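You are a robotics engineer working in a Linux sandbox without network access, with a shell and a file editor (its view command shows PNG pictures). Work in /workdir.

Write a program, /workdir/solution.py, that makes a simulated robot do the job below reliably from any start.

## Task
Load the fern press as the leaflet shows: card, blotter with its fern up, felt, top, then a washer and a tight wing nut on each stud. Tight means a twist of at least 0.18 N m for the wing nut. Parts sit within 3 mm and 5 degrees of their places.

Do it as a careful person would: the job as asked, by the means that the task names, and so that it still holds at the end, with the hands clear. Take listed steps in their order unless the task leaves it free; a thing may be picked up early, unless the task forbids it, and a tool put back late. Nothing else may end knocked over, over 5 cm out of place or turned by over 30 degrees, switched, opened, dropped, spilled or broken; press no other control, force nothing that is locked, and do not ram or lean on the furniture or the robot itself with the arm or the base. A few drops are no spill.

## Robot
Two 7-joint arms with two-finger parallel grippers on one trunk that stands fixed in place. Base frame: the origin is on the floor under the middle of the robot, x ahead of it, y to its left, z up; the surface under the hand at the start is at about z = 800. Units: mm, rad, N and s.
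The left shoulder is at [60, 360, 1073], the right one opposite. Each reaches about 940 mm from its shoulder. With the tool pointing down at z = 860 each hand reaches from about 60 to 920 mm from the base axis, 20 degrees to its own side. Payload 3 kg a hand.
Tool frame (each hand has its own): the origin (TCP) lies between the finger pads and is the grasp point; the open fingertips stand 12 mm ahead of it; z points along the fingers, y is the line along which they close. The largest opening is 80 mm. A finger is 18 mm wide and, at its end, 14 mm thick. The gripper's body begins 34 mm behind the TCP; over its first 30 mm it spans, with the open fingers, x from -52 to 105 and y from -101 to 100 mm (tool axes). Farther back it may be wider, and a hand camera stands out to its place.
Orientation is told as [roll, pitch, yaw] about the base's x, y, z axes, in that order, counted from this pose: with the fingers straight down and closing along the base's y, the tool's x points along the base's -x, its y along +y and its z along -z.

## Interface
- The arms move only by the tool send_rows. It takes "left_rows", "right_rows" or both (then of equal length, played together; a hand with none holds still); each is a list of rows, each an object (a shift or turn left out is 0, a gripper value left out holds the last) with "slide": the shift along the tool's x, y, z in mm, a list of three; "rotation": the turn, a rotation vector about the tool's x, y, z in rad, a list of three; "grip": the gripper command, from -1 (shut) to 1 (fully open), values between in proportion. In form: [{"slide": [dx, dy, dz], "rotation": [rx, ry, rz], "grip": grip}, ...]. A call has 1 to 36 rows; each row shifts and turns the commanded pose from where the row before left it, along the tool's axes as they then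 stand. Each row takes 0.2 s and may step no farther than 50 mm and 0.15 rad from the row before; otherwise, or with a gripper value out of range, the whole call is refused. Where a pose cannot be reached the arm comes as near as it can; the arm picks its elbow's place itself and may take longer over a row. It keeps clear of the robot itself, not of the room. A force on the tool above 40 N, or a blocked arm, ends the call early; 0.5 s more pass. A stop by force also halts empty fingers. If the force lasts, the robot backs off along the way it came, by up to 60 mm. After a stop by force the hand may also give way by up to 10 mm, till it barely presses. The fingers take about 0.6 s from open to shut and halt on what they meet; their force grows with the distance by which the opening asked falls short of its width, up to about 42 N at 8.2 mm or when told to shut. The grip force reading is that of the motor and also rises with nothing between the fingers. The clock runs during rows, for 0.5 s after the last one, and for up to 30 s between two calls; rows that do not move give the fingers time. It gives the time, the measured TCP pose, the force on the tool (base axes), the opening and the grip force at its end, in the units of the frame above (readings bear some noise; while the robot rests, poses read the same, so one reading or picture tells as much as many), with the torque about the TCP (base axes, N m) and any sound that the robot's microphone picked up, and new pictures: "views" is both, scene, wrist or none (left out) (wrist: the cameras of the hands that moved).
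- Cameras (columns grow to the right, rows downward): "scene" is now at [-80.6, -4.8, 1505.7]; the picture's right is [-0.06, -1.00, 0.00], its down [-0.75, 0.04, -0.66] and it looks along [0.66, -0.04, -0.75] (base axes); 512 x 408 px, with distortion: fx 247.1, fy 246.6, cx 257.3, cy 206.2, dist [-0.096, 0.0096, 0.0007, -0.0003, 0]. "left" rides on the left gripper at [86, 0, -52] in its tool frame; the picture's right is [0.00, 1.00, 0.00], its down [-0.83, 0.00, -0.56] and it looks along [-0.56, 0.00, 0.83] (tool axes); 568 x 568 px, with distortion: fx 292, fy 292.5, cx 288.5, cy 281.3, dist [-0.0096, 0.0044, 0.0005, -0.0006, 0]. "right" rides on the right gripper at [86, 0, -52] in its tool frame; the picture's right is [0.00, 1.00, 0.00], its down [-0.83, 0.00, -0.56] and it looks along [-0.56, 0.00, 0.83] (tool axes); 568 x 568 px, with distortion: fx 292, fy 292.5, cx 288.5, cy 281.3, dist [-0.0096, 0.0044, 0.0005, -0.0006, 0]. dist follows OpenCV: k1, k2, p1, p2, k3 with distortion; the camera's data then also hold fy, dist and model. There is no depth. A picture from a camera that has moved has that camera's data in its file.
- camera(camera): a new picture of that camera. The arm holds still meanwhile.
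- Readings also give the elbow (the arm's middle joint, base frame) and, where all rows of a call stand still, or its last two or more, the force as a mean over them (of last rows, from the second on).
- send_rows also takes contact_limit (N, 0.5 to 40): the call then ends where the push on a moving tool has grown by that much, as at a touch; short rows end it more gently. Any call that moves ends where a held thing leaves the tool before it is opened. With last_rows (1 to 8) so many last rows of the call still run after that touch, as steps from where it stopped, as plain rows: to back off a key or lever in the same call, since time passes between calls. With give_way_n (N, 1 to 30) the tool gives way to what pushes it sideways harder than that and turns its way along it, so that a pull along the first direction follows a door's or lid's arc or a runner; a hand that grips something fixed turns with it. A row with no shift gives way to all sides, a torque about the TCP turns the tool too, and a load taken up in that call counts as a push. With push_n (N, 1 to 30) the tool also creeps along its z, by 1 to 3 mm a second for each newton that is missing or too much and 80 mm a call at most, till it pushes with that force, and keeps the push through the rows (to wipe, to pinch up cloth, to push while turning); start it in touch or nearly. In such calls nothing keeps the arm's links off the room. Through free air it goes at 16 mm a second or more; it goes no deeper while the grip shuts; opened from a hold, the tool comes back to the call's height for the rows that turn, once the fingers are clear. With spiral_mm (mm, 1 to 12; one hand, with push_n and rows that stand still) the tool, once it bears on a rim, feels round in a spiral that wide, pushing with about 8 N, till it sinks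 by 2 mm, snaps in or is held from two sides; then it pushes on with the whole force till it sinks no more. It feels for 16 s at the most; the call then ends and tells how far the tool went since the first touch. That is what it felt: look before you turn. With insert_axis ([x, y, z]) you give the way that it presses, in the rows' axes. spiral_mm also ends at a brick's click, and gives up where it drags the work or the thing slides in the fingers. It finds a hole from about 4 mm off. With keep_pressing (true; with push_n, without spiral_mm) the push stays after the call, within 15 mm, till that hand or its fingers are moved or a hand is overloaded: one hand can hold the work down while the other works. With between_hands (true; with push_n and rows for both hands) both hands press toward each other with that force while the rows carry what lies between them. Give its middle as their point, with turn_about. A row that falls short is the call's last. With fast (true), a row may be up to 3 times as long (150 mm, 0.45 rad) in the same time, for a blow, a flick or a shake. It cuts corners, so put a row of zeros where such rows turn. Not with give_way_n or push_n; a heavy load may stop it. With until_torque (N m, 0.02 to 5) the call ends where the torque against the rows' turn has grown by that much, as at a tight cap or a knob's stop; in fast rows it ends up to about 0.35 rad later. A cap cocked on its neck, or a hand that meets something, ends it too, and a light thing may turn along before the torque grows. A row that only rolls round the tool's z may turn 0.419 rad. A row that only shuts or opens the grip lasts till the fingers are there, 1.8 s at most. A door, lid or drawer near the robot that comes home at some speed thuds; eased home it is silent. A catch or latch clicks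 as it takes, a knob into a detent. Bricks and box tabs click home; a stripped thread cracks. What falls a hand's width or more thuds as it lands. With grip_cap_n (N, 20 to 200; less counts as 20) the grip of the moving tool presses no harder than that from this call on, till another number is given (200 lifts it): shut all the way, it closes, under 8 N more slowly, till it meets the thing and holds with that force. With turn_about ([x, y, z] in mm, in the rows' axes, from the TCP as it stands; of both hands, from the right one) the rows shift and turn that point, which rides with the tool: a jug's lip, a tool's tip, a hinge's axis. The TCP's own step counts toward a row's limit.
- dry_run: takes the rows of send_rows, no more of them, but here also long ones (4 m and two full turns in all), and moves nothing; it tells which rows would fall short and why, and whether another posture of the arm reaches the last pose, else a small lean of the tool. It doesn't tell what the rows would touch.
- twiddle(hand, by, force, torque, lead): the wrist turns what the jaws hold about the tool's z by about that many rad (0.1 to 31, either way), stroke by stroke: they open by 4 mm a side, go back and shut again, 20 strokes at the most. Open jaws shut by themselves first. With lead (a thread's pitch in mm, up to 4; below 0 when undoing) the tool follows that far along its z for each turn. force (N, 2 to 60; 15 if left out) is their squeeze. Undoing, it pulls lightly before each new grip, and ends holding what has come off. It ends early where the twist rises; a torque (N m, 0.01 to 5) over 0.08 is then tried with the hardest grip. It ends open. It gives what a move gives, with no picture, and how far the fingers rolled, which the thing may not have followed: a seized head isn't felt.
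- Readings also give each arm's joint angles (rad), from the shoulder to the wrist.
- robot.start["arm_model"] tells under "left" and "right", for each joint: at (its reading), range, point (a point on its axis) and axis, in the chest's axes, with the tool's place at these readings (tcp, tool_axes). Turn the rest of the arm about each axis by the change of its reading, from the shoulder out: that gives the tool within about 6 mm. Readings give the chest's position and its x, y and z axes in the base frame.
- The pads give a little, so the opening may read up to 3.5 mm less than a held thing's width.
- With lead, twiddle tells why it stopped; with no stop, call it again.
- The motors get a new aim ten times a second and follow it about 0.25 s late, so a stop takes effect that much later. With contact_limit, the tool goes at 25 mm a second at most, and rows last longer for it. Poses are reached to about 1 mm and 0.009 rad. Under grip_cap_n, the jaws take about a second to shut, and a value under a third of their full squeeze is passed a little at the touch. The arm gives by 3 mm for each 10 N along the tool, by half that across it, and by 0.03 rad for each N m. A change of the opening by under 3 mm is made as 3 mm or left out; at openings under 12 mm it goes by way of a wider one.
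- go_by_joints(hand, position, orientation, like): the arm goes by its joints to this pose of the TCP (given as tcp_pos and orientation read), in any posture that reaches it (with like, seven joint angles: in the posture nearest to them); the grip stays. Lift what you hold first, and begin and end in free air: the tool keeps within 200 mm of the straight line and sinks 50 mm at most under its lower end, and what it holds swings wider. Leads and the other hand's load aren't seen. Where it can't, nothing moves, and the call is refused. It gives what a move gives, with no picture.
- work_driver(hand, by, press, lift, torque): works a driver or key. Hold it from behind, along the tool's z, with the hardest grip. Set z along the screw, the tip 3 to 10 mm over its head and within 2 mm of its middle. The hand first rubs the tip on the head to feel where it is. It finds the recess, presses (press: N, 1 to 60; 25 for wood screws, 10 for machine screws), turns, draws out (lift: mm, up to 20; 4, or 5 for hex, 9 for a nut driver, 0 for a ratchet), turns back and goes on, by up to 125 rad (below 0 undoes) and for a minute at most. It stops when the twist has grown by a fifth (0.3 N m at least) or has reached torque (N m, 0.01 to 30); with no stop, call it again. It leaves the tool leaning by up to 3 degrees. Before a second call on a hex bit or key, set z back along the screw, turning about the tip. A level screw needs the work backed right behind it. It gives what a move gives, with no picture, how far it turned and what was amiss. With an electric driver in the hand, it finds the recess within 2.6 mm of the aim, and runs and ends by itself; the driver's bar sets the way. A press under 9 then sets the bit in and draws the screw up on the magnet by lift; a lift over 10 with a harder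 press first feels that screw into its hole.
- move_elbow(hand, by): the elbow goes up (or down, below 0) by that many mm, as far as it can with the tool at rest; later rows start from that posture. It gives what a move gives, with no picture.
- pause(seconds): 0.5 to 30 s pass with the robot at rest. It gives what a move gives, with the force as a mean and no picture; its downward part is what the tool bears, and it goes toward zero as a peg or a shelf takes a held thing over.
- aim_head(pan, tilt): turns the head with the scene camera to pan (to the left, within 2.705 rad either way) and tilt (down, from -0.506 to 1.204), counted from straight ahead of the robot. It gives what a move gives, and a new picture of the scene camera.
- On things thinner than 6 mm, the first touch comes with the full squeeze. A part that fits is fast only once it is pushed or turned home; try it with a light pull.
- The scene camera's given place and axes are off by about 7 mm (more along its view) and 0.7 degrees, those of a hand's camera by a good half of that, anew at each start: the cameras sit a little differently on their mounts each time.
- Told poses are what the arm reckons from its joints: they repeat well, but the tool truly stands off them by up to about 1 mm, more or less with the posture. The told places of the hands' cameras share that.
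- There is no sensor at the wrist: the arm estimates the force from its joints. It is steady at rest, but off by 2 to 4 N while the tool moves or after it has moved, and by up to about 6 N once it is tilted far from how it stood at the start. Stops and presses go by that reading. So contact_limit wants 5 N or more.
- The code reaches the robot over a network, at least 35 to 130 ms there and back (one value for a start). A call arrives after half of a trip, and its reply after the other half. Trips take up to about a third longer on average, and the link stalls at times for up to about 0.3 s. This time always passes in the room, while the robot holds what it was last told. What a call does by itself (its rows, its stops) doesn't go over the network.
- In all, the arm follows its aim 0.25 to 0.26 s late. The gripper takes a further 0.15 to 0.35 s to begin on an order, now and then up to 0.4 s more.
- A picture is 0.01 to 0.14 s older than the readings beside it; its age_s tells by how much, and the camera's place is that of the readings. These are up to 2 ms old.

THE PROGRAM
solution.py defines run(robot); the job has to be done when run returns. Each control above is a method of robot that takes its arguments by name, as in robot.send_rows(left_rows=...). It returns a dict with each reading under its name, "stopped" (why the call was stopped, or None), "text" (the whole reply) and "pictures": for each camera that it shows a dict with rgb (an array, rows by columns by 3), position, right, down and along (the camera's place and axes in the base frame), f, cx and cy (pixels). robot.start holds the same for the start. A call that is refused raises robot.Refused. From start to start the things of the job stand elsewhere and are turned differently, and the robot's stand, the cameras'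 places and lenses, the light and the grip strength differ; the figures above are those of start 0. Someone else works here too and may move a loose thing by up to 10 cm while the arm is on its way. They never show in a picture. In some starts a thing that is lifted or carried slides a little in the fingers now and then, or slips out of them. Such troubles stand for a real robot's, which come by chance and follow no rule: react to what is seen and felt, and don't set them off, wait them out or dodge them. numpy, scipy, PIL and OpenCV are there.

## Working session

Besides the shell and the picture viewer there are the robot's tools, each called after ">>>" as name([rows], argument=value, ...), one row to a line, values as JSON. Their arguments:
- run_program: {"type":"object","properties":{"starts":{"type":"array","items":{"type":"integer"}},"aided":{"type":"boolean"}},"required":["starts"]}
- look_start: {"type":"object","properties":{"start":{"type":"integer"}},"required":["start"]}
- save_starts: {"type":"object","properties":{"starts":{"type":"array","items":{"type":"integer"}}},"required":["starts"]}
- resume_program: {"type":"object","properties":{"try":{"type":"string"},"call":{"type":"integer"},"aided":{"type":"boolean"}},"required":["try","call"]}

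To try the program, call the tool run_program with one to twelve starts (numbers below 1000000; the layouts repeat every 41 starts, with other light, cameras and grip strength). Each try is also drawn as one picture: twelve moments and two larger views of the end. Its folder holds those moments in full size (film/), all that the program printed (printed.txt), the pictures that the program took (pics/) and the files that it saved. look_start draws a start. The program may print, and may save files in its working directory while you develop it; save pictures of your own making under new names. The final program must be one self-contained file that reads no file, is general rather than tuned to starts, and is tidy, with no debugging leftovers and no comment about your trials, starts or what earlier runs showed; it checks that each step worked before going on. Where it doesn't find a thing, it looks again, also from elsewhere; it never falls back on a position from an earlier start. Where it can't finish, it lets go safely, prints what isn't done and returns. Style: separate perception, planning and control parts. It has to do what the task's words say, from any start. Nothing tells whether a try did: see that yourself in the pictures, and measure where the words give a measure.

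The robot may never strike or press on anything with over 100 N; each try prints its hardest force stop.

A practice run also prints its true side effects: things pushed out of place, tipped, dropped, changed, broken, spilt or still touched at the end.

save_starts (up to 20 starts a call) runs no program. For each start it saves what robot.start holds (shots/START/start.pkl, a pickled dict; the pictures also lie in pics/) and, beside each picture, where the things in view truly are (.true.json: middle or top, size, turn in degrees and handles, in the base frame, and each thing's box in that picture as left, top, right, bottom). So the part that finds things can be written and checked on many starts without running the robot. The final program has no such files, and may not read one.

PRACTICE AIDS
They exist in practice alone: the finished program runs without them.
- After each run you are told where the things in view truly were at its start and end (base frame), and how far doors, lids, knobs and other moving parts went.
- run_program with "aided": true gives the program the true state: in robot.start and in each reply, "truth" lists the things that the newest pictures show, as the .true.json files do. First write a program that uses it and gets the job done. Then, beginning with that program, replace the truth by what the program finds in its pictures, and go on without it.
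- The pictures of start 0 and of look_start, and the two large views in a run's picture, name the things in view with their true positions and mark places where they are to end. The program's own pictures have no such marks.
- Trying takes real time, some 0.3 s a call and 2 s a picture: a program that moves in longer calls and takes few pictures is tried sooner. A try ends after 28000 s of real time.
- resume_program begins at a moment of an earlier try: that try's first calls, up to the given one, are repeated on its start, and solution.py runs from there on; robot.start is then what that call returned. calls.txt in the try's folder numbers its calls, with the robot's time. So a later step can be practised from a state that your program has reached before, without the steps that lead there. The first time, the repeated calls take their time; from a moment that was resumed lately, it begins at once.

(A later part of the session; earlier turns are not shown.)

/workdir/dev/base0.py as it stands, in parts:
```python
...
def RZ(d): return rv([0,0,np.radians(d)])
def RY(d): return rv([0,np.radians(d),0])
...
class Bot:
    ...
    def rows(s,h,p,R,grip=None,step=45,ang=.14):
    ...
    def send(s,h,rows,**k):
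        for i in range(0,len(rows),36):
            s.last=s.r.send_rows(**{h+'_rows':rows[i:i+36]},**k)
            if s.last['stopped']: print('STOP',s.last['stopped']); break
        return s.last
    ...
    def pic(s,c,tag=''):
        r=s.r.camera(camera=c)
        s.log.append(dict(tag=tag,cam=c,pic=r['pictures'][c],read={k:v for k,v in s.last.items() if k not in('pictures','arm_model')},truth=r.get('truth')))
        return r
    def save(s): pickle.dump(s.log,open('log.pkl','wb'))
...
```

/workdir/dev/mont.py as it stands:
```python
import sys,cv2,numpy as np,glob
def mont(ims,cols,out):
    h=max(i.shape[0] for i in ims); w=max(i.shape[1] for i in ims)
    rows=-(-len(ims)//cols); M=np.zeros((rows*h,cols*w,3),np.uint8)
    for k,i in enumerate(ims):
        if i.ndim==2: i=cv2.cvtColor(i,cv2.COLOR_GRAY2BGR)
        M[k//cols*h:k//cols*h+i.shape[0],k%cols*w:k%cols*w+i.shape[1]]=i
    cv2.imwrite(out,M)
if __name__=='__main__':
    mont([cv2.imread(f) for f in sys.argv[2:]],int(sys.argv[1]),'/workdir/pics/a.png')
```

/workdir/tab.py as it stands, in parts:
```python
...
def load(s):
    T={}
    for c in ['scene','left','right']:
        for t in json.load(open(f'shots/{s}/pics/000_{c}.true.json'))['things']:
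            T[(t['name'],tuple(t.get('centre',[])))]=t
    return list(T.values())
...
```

View /workdir/pics/a.png

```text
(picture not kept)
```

View /workdir/runs/005_start0/film.png

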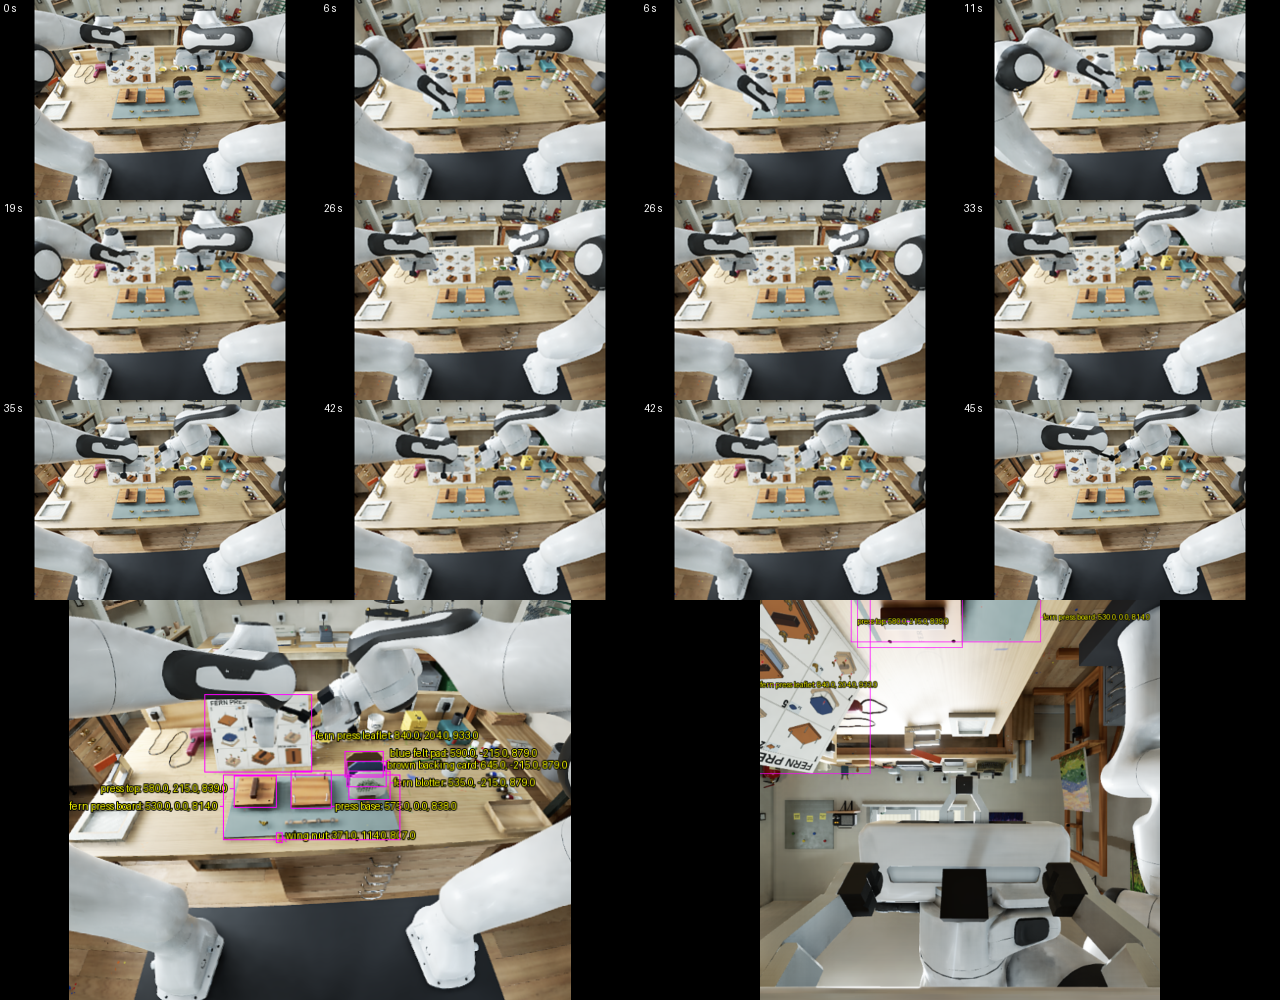

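```bash
cd /workdir; cat > dev/cam.py <<'E'
import numpy as np, cv2, pickle
from scipy.spatial.transform import Rotation as Rot
from scipy.optimize import least_squares
R0=np.diag([-1.,1,-1])
def rv(v): return Rot.from_rotvec(np.asarray(v,float)).as_matrix()
class V:
    def __init__(s,e,cal=np.zeros(6)):
        p=e['pic']; s.e=e; s.rgb=p['rgb']; s.K=np.array([[p['f'],0,p['cx']],[0,p['fy'],p['cy']],[0,0,1]]); s.d=np.array(p['dist'])
        R=np.c_[p['right'],p['down'],p['along']]; u,_,v=np.linalg.svd(R); s.R_=u@v; s.p_=np.array(p['position']); s.set(cal)
        h=e['cam']
        if h!='scene':
            s.tp=np.array(e['read'][h+'_tcp_pos']); s.tR=Rot.from_euler('xyz',e['read'][h+'_orientation']).as_matrix()@R0
    def set(s,c): s.p=s.p_+s.R_@c[:3]; s.R=s.R_@rv(c[3:6]); return s
    def proj(s,X):
        Y=(np.asarray(X,float).reshape(-1,3)-s.p)@s.R
        return cv2.projectPoints(Y,np.zeros(3),np.zeros(3),s.K,s.d)[0].reshape(-1,2)
    def ray(s,uv):
        n=cv2.undistortPoints(np.asarray(uv,float).reshape(-1,1,2),s.K,s.d).reshape(-1,2)
        return np.c_[n,np.ones(len(n))]@s.R.T
    def plane(s,uv,z):
        r=s.ray(uv); return s.p+r*((z-s.p[2])/r[:,2])[:,None]
    def ortho(s,o,ex,ey,n,m):
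        i,j=np.meshgrid(np.arange(n)-n//2,np.arange(m)-m//2)
        X=np.asarray(o)+i[...,None]*np.asarray(ex)+j[...,None]*np.asarray(ey)
        uv=s.proj(X).reshape(m,n,2).astype(np.float32)
        return cv2.remap(s.rgb[...,::-1].copy(),uv[...,0],uv[...,1],cv2.INTER_CUBIC)
def grid(im,pp,step):
    im=im.copy(); m,n=im.shape[:2]; o=im.copy()
    for k in range(-40,41):
        c=(0,0,255) if k==0 else (255,255,255)
        cv2.line(o,(int(n//2+k*step*pp),0),(int(n//2+k*step*pp),m),c,1); cv2.line(o,(0,int(m//2+k*step*pp)),(n,int(m//2+k*step*pp)),c,1)
    return cv2.addWeighted(im,.65,o,.35,0)
E
cat > dev/m1.py <<'E'
import sys; sys.path.insert(0,'dev')
from cam import *; from mont import mont
L=pickle.load(open('runs/005_start0/log.pkl','rb'))
vs=[V(e) for e in L if e['cam']=='left']
for v in vs[:4]: print(v.tR.T@(v.p-v.tp), np.round(v.tR.T@v.R,4).ravel())
sift=cv2.SIFT_create(contrastThreshold=0.01,enable_precise_upscale=True)
F=[]
for v in vs:
    m=np.full((568,568),255,np.uint8); m[380:,:185]=0; m[380:,385:]=0
    if v.e['read']['left_opening']<70: m[380:]=0
    k,d=sift.detectAndCompute(cv2.cvtColor(v.rgb,cv2.COLOR_RGB2GRAY),m); F.append((np.array([a.pt for a in k]),d))
M=[]
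for i in range(len(vs)):
  for j in range(i):
    ms=[a for a,b in cv2.BFMatcher().knnMatch(F[i][1],F[j][1],2) if a.distance<.7*b.distance]
    if len(ms)>3: M.append((i,j,F[i][0][[a.queryIdx for a in ms]],F[j][0][[a.trainIdx for a in ms]]))
def res(c):
    for v in vs: v.set(c)
    o=[]
    for i,j,a,b in M:
        ra,rb=vs[i].ray(a),vs[j].ray(b); t=vs[i].p-vs[j].p
        n=np.cross(t,ra); n/=np.linalg.norm(n,axis=1)[:,None]; o.append(292*(n*rb).sum(1)/np.linalg.norm(rb,axis=1))
    return np.concatenate(o)
c=np.zeros(6)
for f in (3,1,.4): c=least_squares(res,c,loss='cauchy',f_scale=f,x_scale=[1,1,1,.003,.003,.003]).x
r=res(c); print(c,len(r),np.median(abs(r))); np.save('dev/cal0.npy',c)
ims=[grid(vs[5].ortho([371,114,809],[1/12,0,0],[0,-1/12,0],560,440),12,5),
grid(vs[4].ortho([371,114,809],[1/12,0,0],[0,-1/12,0],560,440),12,5),
grid(vs[2].ortho([430,170,819],np.array([np.cos(np.radians(80)),np.sin(np.radians(80)),0])/12,[0,0,-1/12],560,440),12,5),
grid(vs[2].ortho([430,75,819],[0,-1/12,0],[-1/12,0,0],560,440),12,5),
grid(vs[7].ortho([520,155,835],[0,-1/12,0],[-1/12,0,0],560,440),12,5),
grid(vs[6].ortho([515,60,845],[0,-1/7,0],[0,0,-1/7],560,440),7,5),
cv2.resize(vs[3].rgb[375:485,50:190,::-1],None,fx=4,fy=4,interpolation=cv2.INTER_CUBIC),
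cv2.resize(vs[3].rgb[375:485,380:520,::-1],None,fx=4,fy=4,interpolation=cv2.INTER_CUBIC),
cv2.resize(vs[7].rgb[375:485,210:350,::-1],None,fx=4,fy=4,interpolation=cv2.INTER_CUBIC)]
for k in (6,7,8): ims[k]=(255*(ims[k]/255)**.5).astype(np.uint8)
mont(ims,3,'pics/a.png')
E
python3 dev/m1.py
```

```text
[ 85.88893957   0.67219889 -52.64397599] [-7.000e-04 -8.284e-01 -5.601e-01  1.000e+00 -3.000e-04 -7.000e-04
  4.000e-04 -5.601e-01  8.284e-01]
[ 85.9          0.70439873 -52.1986956 ] [ 4.000e-04 -8.271e-01 -5.620e-01  1.000e+00  1.500e-03 -1.600e-03
  2.200e-03 -5.620e-01  8.271e-01]
[ 85.8   0.7 -52.4] [ 4.000e-04 -8.276e-01 -5.613e-01  1.000e+00  7.000e-04 -3.000e-04
  6.000e-04 -5.613e-01  8.276e-01]
[ 86.76255185   0.34704551 -52.40371318] [ 3.000e-04 -8.269e-01 -5.624e-01  1.000e+00  1.300e-03 -1.500e-03
  1.900e-03 -5.624e-01  8.269e-01]
[ 3.26046807e+00 -2.69537534e+00  5.44328580e+00 -1.63079939e-03
  1.39623844e-03  6.11403328e-03] 1314 43.94675954217156
```

View /workdir/pics/a.png

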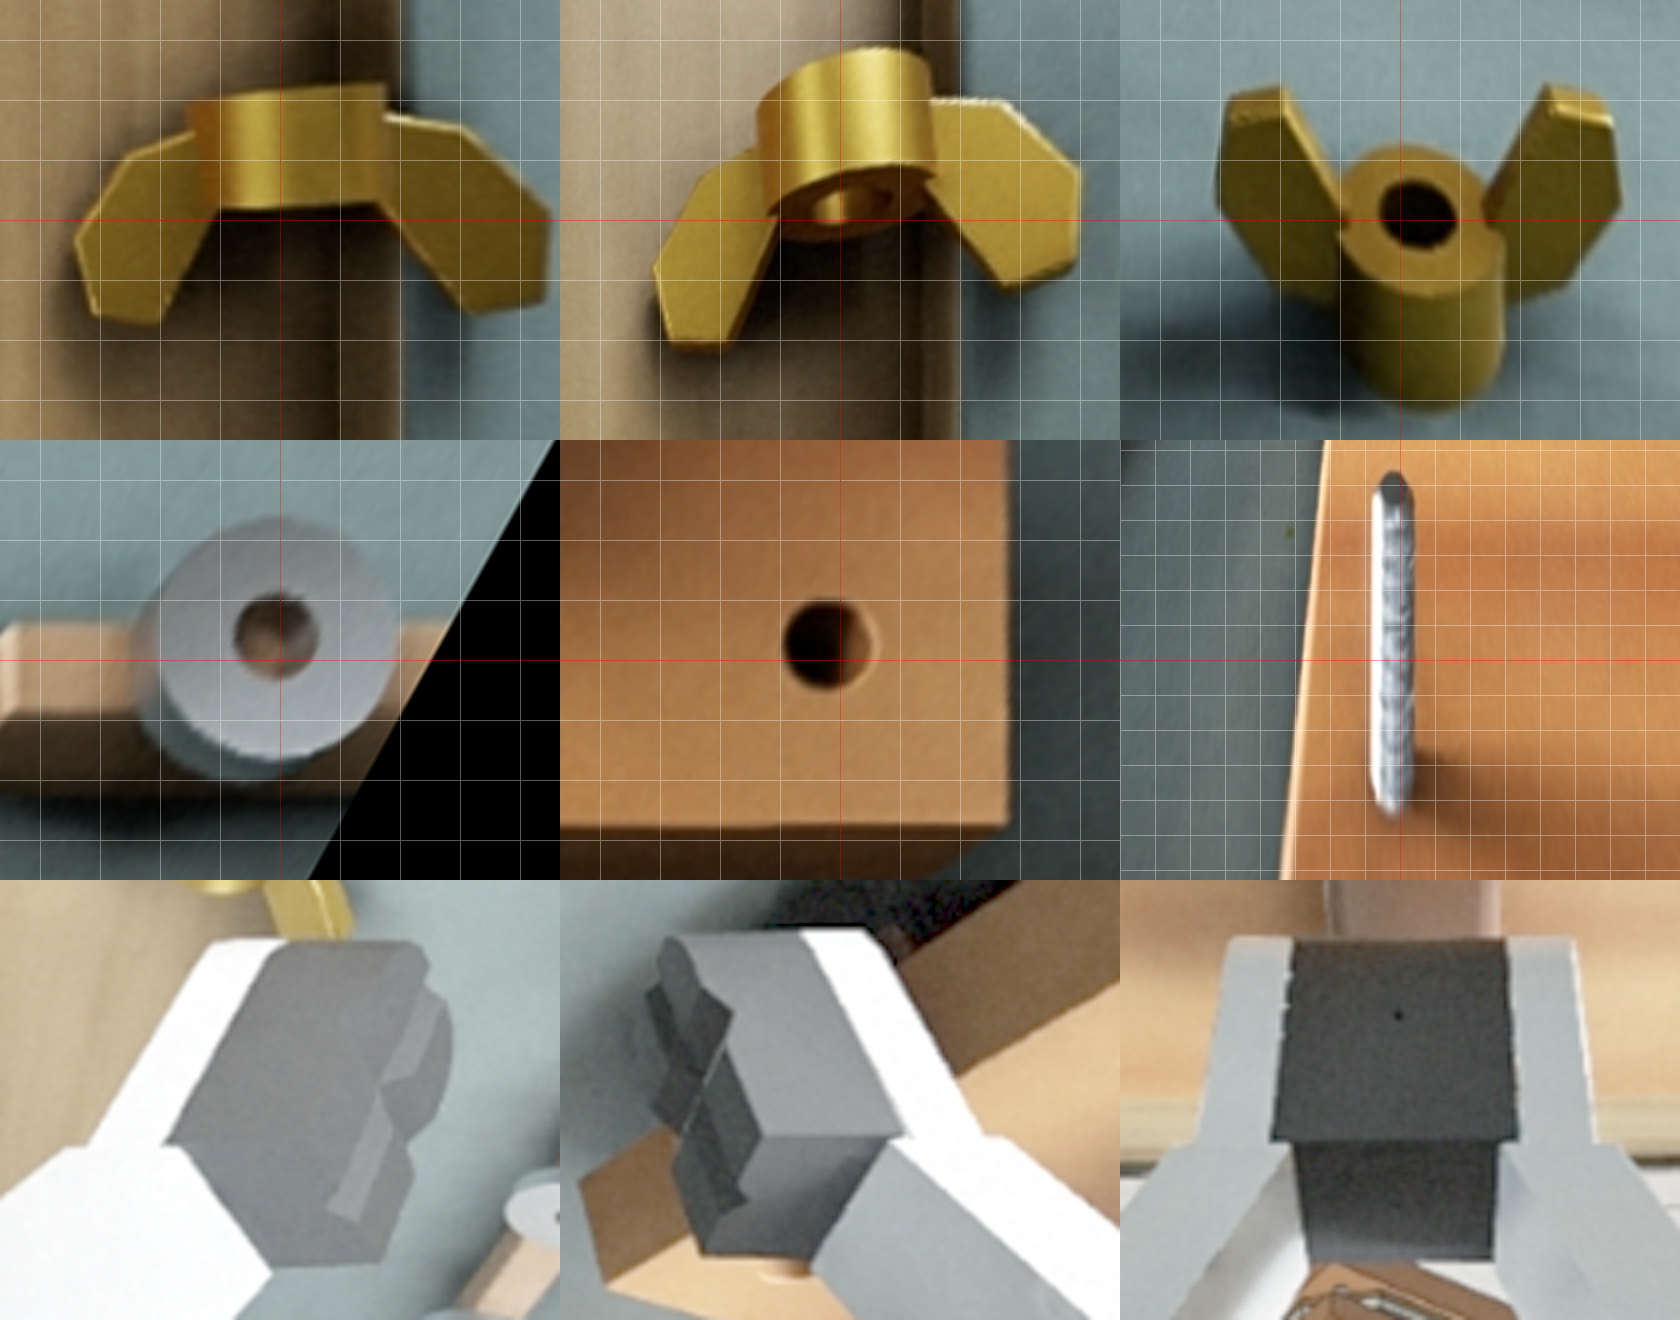

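```bash
cd /workdir; cat >> dev/base0.py <<'E'
def show(b,h,tag=''):
    L=b.last; print(tag,'t',L['clock'],L[h+'_tcp_pos'],L[h+'_orientation'],'F',L[h+'_ft_force'],'T',L[h+'_torque'],'op',L[h+'_opening'],L[h+'_gripper_force'],L['stopped'] or '',[l for l in L['text'].split('\n') if not l.startswith(('left','right','clock','chest','head'))] or '')
def tr(r,name,near=None):
    for t in r.get('truth') or []:
        if name in t['name'] and (near is None or np.hypot(t['centre'][0]-near[0],t['centre'][1]-near[1])<40): print('   TRUE',t['name'],t['centre'],t.get('yaw'),t.get('tilt'),t.get('foot_top_z'))
def go(b,h,p,R,grip=None,step=40,ang=.14,rest=2,**k):
    b.send(h,b.rows(h,p,R,grip,step,ang)+[{}]*rest,**k); return b.last
def G(mm): return mm/40-1
E
cat > dev/e2.py <<'E'
def run(robot):
    b=Bot(robot); h='left'; t0=time.time()
    b.send(h,b.rows(h,[450,215,900],R0,-1)); show(b,h,'arrive')
    for i in range(3): b.send(h,[{}]); show(b,h,'rest')
    for i in range(4): b.send(h,[{'slide':[.2,.1,.3]}]); show(b,h,'small')
    for i in range(4): b.send(h,[{'slide':[-.2,-.1,-.3],'rotation':[.002,0,.002]}]); show(b,h,'small back')
    go(b,h,[450,215,830],R0); show(b,h,'pre')
    go(b,h,[450,215,812],R0,step=1,contact_limit=5,rest=0); show(b,h,'touch')
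    b.send(h,[{}]*2); show(b,h,'rest')
    for i in range(5): b.send(h,[{'slide':[0,0,.7]},{},{}]); show(b,h,'press')
    go(b,h,[450,215,870],R0,grip=G(35))
    R=RZ(-100)@R0
    # observer
    Ro=RZ(70)@RY(-20)@R0
    go(b,'right',[450,-100,1050],Ro); go(b,'right',[450,-90,960],Ro); show(b,'right')
    go(b,h,[430,170,870],R); go(b,h,[430,170,823],R,step=15); show(b,h,'at nut'); b.pic(h)
    b.send(h,[{'grip':-1},{}]); show(b,h,'shut'); tr(b.pic(h),'nut')
    go(b,h,[430,170,900],R,step=20); tr(b.pic(h),'nut')
    go(b,h,[515,60,900],R);go(b,h,[515,60,886],R); go(b,h,[515,60,886],R); show(b,h,'over'); tr(b.pic(h),'nut'); b.pic('right')
    go(b,h,[515,60,868],R,step=.7,contact_limit=5,rest=0); show(b,h,'touch'); tr(b.pic(h),'nut')
    b.send(h,[{}]*4,push_n=6,spiral_mm=3); show(b,h,'spiral'); tr(b.pic(h),'nut')
    b.send(h,[{'rotation':[0,0,np.pi/10]}]*5,push_n=4); show(b,h,'turn'); tr(b.pic(h),'nut')
    print('real',time.time()-t0)
    for i in range(3):
        b.last=robot.twiddle(hand=h,by=31,lead=1.0,force=15,torque=.25); show(b,h,'twiddle'); r=b.pic(h); tr(r,'nut'); tr(r,'base'); b.pic('right')
        print('real',time.time()-t0)
    b.save()
E
cat dev/base0.py dev/e2.py > solution.py
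```

```text
(no output)
```

>>> run_program(starts=[0], aided=true)

```text
start 0: the program ran to its end; ended at 265 s after 50 calls; force stops 0; side effects: none; picture: runs/006_start0/film.png
truly, at the start (base frame, mm): brown backing card middle [645.0, -215.0, 879.0], turned -90.0 degrees; fern blotter middle [535.0, -215.0, 879.0], turned -90.0 degrees; blue felt pad middle [590.0, -215.0, 879.0], turned -90.0 degrees; press top middle [580.0, 215.0, 839.0], turned -90.0 degrees; washer middle [430.0, 75.0, 818.0], turned -90.0 degrees; washer middle [430.0, 25.0, 818.0], turned -90.0 degrees; washer middle [430.0, -25.0, 818.0], turned -90.0 degrees; washer middle [430.0, -75.0, 818.0], turned -90.0 degrees; wing nut middle [371.0, 114.0, 807.0], turned 5.0 degrees; wing nut middle [498.0, -213.0, 816.0], turned -114.0 degrees; fern press leaflet middle [840.0, 204.0, 933.0], turned -89.0 degrees; press base middle [575.0, 0.0, 838.0], turned -90.0 degrees; fern press board middle [530.0, 0.0, 814.0], turned -90.0 degrees
truly, at the end (base frame, mm): fern blotter middle [535.0, -215.0, 879.0], turned -90.0 degrees; press top middle [580.0, 215.0, 839.0], turned -90.0 degrees; washer middle [430.0, 75.0, 818.0], turned -90.0 degrees; washer middle [430.0, 25.0, 818.0], turned -90.0 degrees; washer middle [429.0, -24.0, 818.0], turned -91.0 degrees; washer middle [430.0, -75.0, 818.0], turned -90.0 degrees; wing nut middle [371.0, 114.0, 807.0], turned 5.0 degrees; wing nut middle [522.0, 70.0, 863.0], turned -134.0 degrees; fern press board middle [530.0, 0.0, 814.0], turned -90.0 degrees; press base middle [538.0, -13.0, 838.0], turned -124.0 degrees; fern press leaflet middle [840.0, 204.0, 933.0], turned -89.0 degrees
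08, -0.16, 0.11] op 13.0 42.1 stopped in row 22 (left hand): the force on the tool changed by as much as was asked; the commanded pose now lies on the row's line, as far along as the tool got ["stopped in row 22 (left hand): the force on the tool changed by as much as was asked; the commanded pose now lies on the row's line, as far along as the tool got"]
   TRUE wing nut [371.0, 114.0, 807.0] 5.0 88 [795.0, 820.0]
   TRUE wing nut [515.0, 60.0, 869.0] -100.0 0 [860.0, 879.0]
   TRUE wing nut [679.0, -241.0, 816.0] 56.0 90 [809.0, 823.0]
   TRUE wing nut [498.0, -213.0, 816.0] -114.0 90 [809.0, 823.0]
spiral t 61.8 [517.0, 65.1, 873.2] [-0.002, -0.002, -1.761] F [-8.9, 1.5, 6.7] T [0.08, -0.17, 0.04] op 13.0 42.0  ['the left tool went since the first touch: [2.2, 5.5, -0.2]']
   TRUE wing nut [371.0, 114.0, 807.0] 5.0 88 [795.0, 820.0]
   TRUE wing nut [517.0, 66.0, 869.0] -101.0 0 [860.0, 879.0]
   TRUE wing nut [679.0, -241.0, 816.0] 56.0 90 [809.0, 823.0]
   TRUE wing nut [498.0, -213.0, 816.0] -114.0 90 [809.0, 823.0]
turn t 63.5 [518.4, 65.1, 872.9] [0.0, 0.0, 2.969] F [-4.0, 2.3, 3.1] T [-0.12, -0.16, -0.02] op 13.0 42.3  
   TRUE wing nut [371.0, 114.0, 807.0] 5.0 88 [795.0, 820.0]
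   TRUE wing nut [519.0, 65.0, 869.0] 170.0 0 [859.0, 878.0]
real 93.5870578289032
twiddle t 126.2 [518.2, 65.2, 870.5] [0.007, 0.0, 1.744] F [-1.5, 0.2, 0.1] T [-0.05, -0.1, 0.03] op 42.5 0.1  ['fingers rolled: 13.788', 'strokes: 5']
   TRUE wing nut [371.0, 114.0, 807.0] 5.0 88 [795.0, 820.0]
   TRUE wing nut [518.0, 66.0, 867.0] 123.0 0 [857.0, 876.0]
   TRUE press base [575.0, 3.0, 838.0] -93.0 0 [809.0, 867.0]
real 183.24476552009583
twiddle t 191.7 [519.0, 68.5, 869.4] [-0.002, -0.004, 1.742] F [-0.8, -1.1, -0.7] T [0.11, -0.02, -0.04] op 41.6 0.0  ['fingers rolled: 12.566', 'strokes: 5']
   TRUE wing nut [371.0, 114.0, 807.0] 5.0 88 [795.0, 820.0]
   TRUE wing nut [519.0, 68.0, 865.0] 124.0 0 [855.0, 874.0]
   TRUE press base [574.0, 3.0, 838.0] -94.0 0 [809.0, 867.0]
real 272.9410638809204
twiddle t 264.9 [519.3, 69.0, 868.2] [-0.007, 0.001, -2.733] F [-1.3, 0.1, 1.1] T [-0.01, 0.08, -0.05] op 41.6 0.0 the twist at the wrist rose to the torque asked for ['fingers rolled: 10.681', 'strokes: 6', 'stopped: the twist at the wrist rose to the torque asked for']
   TRUE wing nut [371.0, 114.0, 807.0] 5.0 88 [795.0, 820.0]
   TRUE wing nut [522.0, 70.0, 863.0] -134.0 0 [854.0, 873.0]
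   TRUE press base [538.0, -13.0, 838.0] -124.0 0 [809.0, 867.0]
real 373.6765413284302
```

```bash
cd /workdir; grep -v TRUE runs/006_start0/printed.txt | cut -c1-150 | head -28; grep TRUE runs/006_start0/printed.txt | grep -v '371.0\|498.0\|679' | head -4; ls runs/006_start0/pics/*.png | wc -l;  python3 dev/mont.py 3 $(ls runs/006_start0/pics/*.png | sed -n '6,9p;13p;17p')
```

```text
arrive t 1.8 [449.4, 214.9, 900.1] [0.0, 0.0, 0.0] F [-1.0, 0.7, 0.4] T [-0.1, -0.08, -0.05] op 0.0 32.2  
rest t 2.5 [449.4, 215.1, 900.2] [0.0, 0.002, 0.0] F [-1.0, 0.4, 0.7] T [-0.11, -0.06, -0.05] op 0.0 32.6  
rest t 3.3 [449.5, 215.0, 900.2] [0.0, 0.002, 0.0] F [-1.1, 0.5, 0.5] T [-0.12, -0.06, -0.05] op 0.0 32.4  
rest t 4.0 [449.5, 215.1, 900.2] [0.0, 0.002, 0.0] F [-1.1, 0.6, 0.7] T [-0.13, -0.06, -0.06] op 0.0 32.7  
small t 4.8 [449.5, 215.1, 900.2] [0.0, 0.002, 0.0] F [-1.0, 0.4, 0.6] T [-0.11, -0.05, -0.05] op 0.0 32.8  
small t 5.5 [449.3, 215.1, 899.1] [0.0, 0.002, 0.0] F [-1.2, 0.5, 1.1] T [-0.07, -0.01, 0.04] op 0.0 32.4  
small t 6.3 [448.6, 215.1, 899.2] [0.0, 0.002, 0.0] F [-0.8, 0.4, 1.0] T [-0.06, 0.07, 0.05] op 0.0 32.9  
small t 7.0 [449.0, 215.2, 899.0] [0.0, 0.002, 0.0] F [-1.1, 0.8, 0.9] T [-0.1, 0.03, 0.04] op 0.0 33.1  
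small back t 7.8 [448.9, 215.2, 899.0] [0.0, 0.002, 0.0] F [-0.9, 0.7, 0.7] T [-0.08, 0.05, 0.04] op 0.0 32.6  
small back t 8.5 [448.9, 215.2, 899.0] [0.0, 0.002, 0.0] F [-1.0, 0.8, 0.8] T [-0.08, 0.04, 0.05] op 0.0 32.7  
small back t 9.3 [449.0, 215.2, 899.6] [-0.005, 0.002, -0.005] F [-2.0, -0.1, 0.2] T [0.01, -0.07, 0.03] op 0.0 33.1  
small back t 10.0 [449.0, 215.3, 899.6] [-0.005, 0.002, -0.005] F [-1.9, -0.1, 0.3] T [0.01, -0.06, 0.03] op 0.0 32.6  
pre t 11.4 [450.3, 214.0, 830.6] [-0.005, -0.002, -0.005] F [-2.1, 1.0, 0.1] T [-0.16, -0.23, 0.05] op 0.0 32.1  
STOP stopped in row 11 (left hand): the force on the tool changed by as much as was asked; the commanded pose now lies on the row's line, as far along
touch t 14.2 [450.2, 215.1, 821.2] [0.001, -0.002, 0.002] F [-0.8, 0.8, 0.8] T [-0.03, 0.09, -0.03] op 0.0 32.4 stopped in row 11 (left hand): the for
rest t 15.1 [450.3, 215.1, 821.2] [0.001, -0.002, 0.002] F [-0.8, 0.8, 0.6] T [-0.03, 0.09, -0.03] op 0.0 32.6  
press t 16.3 [450.3, 215.1, 821.2] [0.0, -0.002, 0.002] F [-1.5, 1.3, 3.5] T [-0.06, 0.11, -0.04] op 0.0 32.2  
press t 17.4 [450.3, 215.1, 821.2] [0.0, -0.002, 0.002] F [-1.4, 1.3, 3.4] T [-0.06, 0.13, -0.05] op 0.0 32.5  
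press t 18.6 [450.3, 215.1, 821.2] [0.0, -0.002, 0.002] F [-2.4, 1.6, 6.1] T [-0.05, 0.14, -0.04] op 0.0 32.9  
press t 19.7 [450.4, 215.1, 821.2] [0.0, -0.002, 0.002] F [-3.1, 2.1, 9.0] T [-0.06, 0.19, -0.04] op 0.0 32.5  
press t 20.9 [450.4, 215.1, 821.2] [0.0, -0.002, 0.002] F [-3.2, 2.1, 9.0] T [-0.07, 0.18, -0.05] op 0.0 33.0  
 t 26.8 [450.4, -90.6, 959.5] [0.0, -0.351, 1.227] F [-0.7, 0.2, 1.2] T [-0.02, -0.18, 0.02] op 80.1 0.2  
at nut t 32.0 [430.0, 169.5, 822.6] [-0.005, 0.005, -1.745] F [-1.4, 1.3, 1.3] T [-0.1, -0.08, 0.04] op 35.0 0.1  
shut t 33.5 [430.0, 169.5, 822.7] [-0.005, 0.005, -1.745] F [-1.4, 1.3, 1.4] T [-0.11, -0.08, 0.05] op 13.0 41.7  
over t 39.4 [515.0, 59.8, 886.0] [-0.005, 0.007, -1.744] F [-1.9, 0.8, 0.0] T [-0.04, -0.06, 0.03] op 13.0 41.8  
STOP stopped in row 22 (left hand): the force on the tool changed by as much as was asked; the commanded pose now lies on the row's line, as far along
touch t 44.5 [514.6, 59.7, 873.6] [-0.002, 0.0, -1.743] F [-1.8, 0.0, 2.0] T [0.08, -0.16, 0.11] op 13.0 42.1 stopped in row 22 (left hand): the force
spiral t 61.8 [517.0, 65.1, 873.2] [-0.002, -0.002, -1.761] F [-8.9, 1.5, 6.7] T [0.08, -0.17, 0.04] op 13.0 42.0  ['the left tool went since the firs
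   TRUE wing nut [430.0, 170.0, 819.0] -100.0 0 [809.0, 828.0]
   TRUE wing nut [430.0, 171.0, 896.0] -100.0 1 [886.0, 905.0]
   TRUE wing nut [515.0, 60.0, 882.0] -100.0 0 [872.0, 891.0]
   TRUE wing nut [515.0, 60.0, 869.0] -100.0 0 [860.0, 879.0]
17
```

View /workdir/pics/a.png

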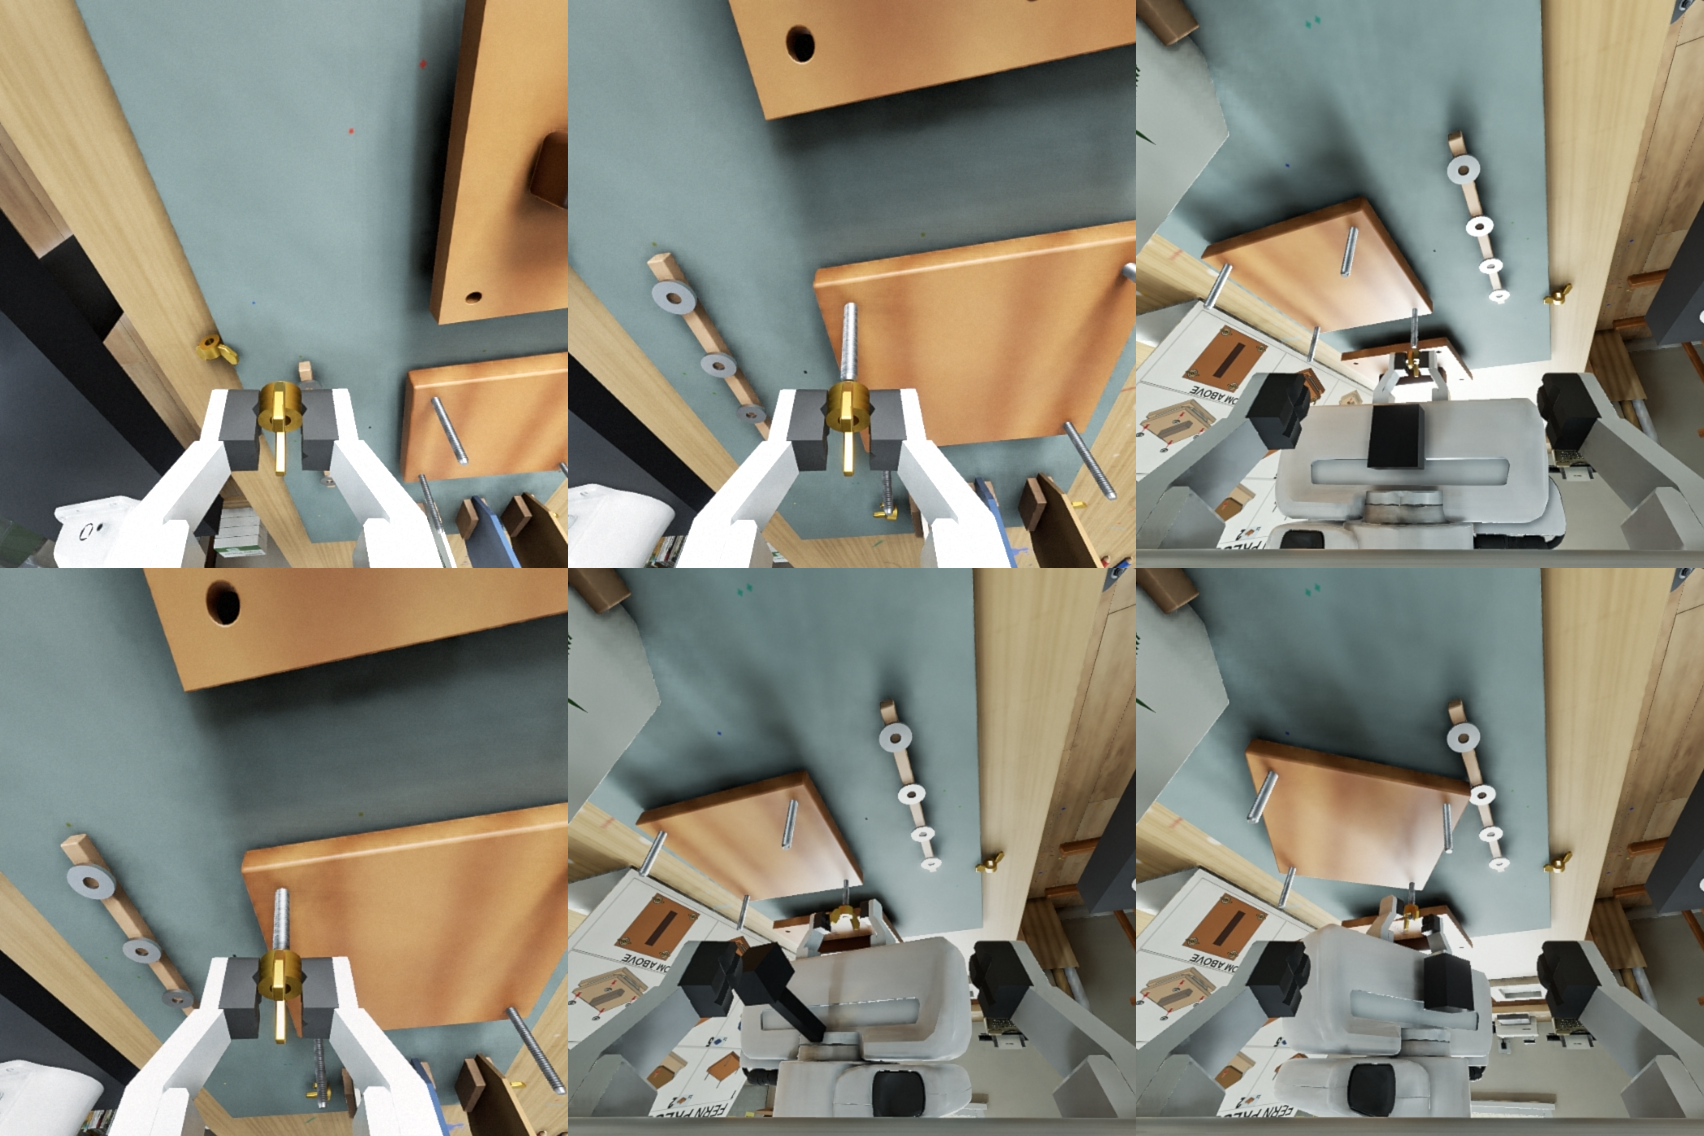

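```bash
cd /workdir; cat > dev/m2.py <<'E'
import sys; sys.path.insert(0,'dev')
from cam import *; from mont import mont
L=pickle.load(open('runs/005_start0/log.pkl','rb')); L2=pickle.load(open('runs/006_start0/log.pkl','rb'))
def poly(P,n=14):
    P=np.array(P,float); Q=np.roll(P,-1,0); t=np.linspace(.1,.9,n)[None,:,None]
    X=(P[:,None]+(Q-P)[:,None]*t).reshape(-1,3); T=np.repeat(Q-P,n,0); return X,T/np.linalg.norm(T,axis=1)[:,None]
def circ(c,r,n=16):
    a=np.arange(n)*2*np.pi/n; return np.c_[c[0]+r*np.cos(a),c[1]+r*np.sin(a),np.full(n,c[2])],np.c_[-np.sin(a),np.cos(a),0*a]
def rect(x,y,z,a,b): return poly([[x-a,y-b,z],[x+a,y-b,z],[x+a,y+b,z],[x-a,y+b,z]])
def model(g):
    zt,zb,rh,sp,c,rw,zw=g
    M=[rect(580,215,zt,75,75),rect(575,0,zb,75,75),rect(530,0,809,150,310)]
    M+=[circ([580+sp*i,215+sp*j,zt],rh) for i in(-1,1) for j in(-1,1)]
    M+=[circ([430,y,zw],r) for y in(-75,-25,25,75) for r in (10,rw)]
    for x in (533,587,643): M.append(poly([[x,-215+a,879+b] for a,b in[(70,70-c),(70-c,70),(c-70,70),(-70,70-c),(-70,c-70),(c-70,-70),(70-c,-70),(70,c-70)]],8))
    return np.vstack([m[0] for m in M]),np.vstack([m[1] for m in M])
def search(v,X,T,rng):
    u=v.proj(X); t=v.proj(X+T*.1)-u; t/=np.linalg.norm(t,axis=1)[:,None]; n=np.c_[-t[:,1],t[:,0]]
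    s=np.arange(-rng,rng+.01,.25); P=(u[:,None]+n[:,None]*s[None,:,None]).astype(np.float32)
    I=cv2.remap(cv2.GaussianBlur(v.rgb.astype(np.float32),(0,0),.7),P[...,0],P[...,1],cv2.INTER_CUBIC)
    g=np.linalg.norm(I[:,4:]-I[:,:-4],axis=2); k=g.argmax(1)
    ok=(g.max(1)>12)&(k>0)&(k<g.shape[1]-1)&(u>5).all(1)&(u[:,0]<563)&(u[:,1]<370)&((X-v.p)@v.R[:,2]>20)
    return ok,u+n*s[k+2][:,None],n
S=pickle.load(open('shots/0/start.pkl','rb'))
for h in('left','right'):
    vs=[V(e) for e in L[:13]+L2[:5]+[dict(cam=h,pic=S['pictures'][h],read=S)] if e['cam']==h]
    x=np.r_[np.zeros(6),835,825,4,60,30,3.5,819]
    if h=='left': x[:6]=np.load('dev/cal0.npy')
    for rng in (12,10,8,6,4,3,3,2,2,2):
        for v in vs: v.set(x)
        O=[search(v,*model(x[6:]),rng) for v in vs]
        def res(y):
            X,_=model(y[6:]); return np.concatenate([((v.set(y).proj(X[ok])-u[ok])*n[ok]).sum(1) for v,(ok,u,n) in zip(vs,O) if ok.any()]+[(y[6:]-x[6:])*(3 if rng>6 else .01)])
        x=least_squares(res,x,loss='cauchy',f_scale=rng/6,x_scale=[1,1,1,.003,.003,.003]+[1]*7).x
    print(h,np.round(x,4),np.median(abs(res(x))),len(res(x))); np.save(f'dev/cal0{h}.npy',x[:6])
    if h=='left': vl=vs
ims=[grid(vs[-1].ortho([533,-215,879],[0,-1/3.3,0],[0,0,-1/3.3],560,520),3.3,10),
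grid(vl[8].ortho([580,215,855],[0,-1/3.3,0],[-1/3.3,0,0],560,520),3.3,10),
grid(vs[1].ortho([590,-215,829],[0,-1/3.3,0],[-1/3.3,0,0],560,520),3.3,10)]
mont(ims,3,'pics/a.png')
E
python3 dev/m2.py
```

```text
left [ 2.550300e+00 -3.568100e+00  5.217600e+00 -1.800000e-03 -1.000000e-03
  6.000000e-03  8.355773e+02  8.254221e+02  3.468100e+00  6.002410e+01
  2.849540e+01  3.476200e+00  8.195789e+02] 0.2539619273657775 1143
right [-2.652000e-01 -4.727000e-01  6.367000e-01 -4.100000e-03  6.000000e-04
  1.600000e-03  8.336888e+02  8.250544e+02  1.940000e-02  7.306100e+01
  2.639580e+01  3.364000e+00  8.176623e+02] 0.32070775758753667 1069
```

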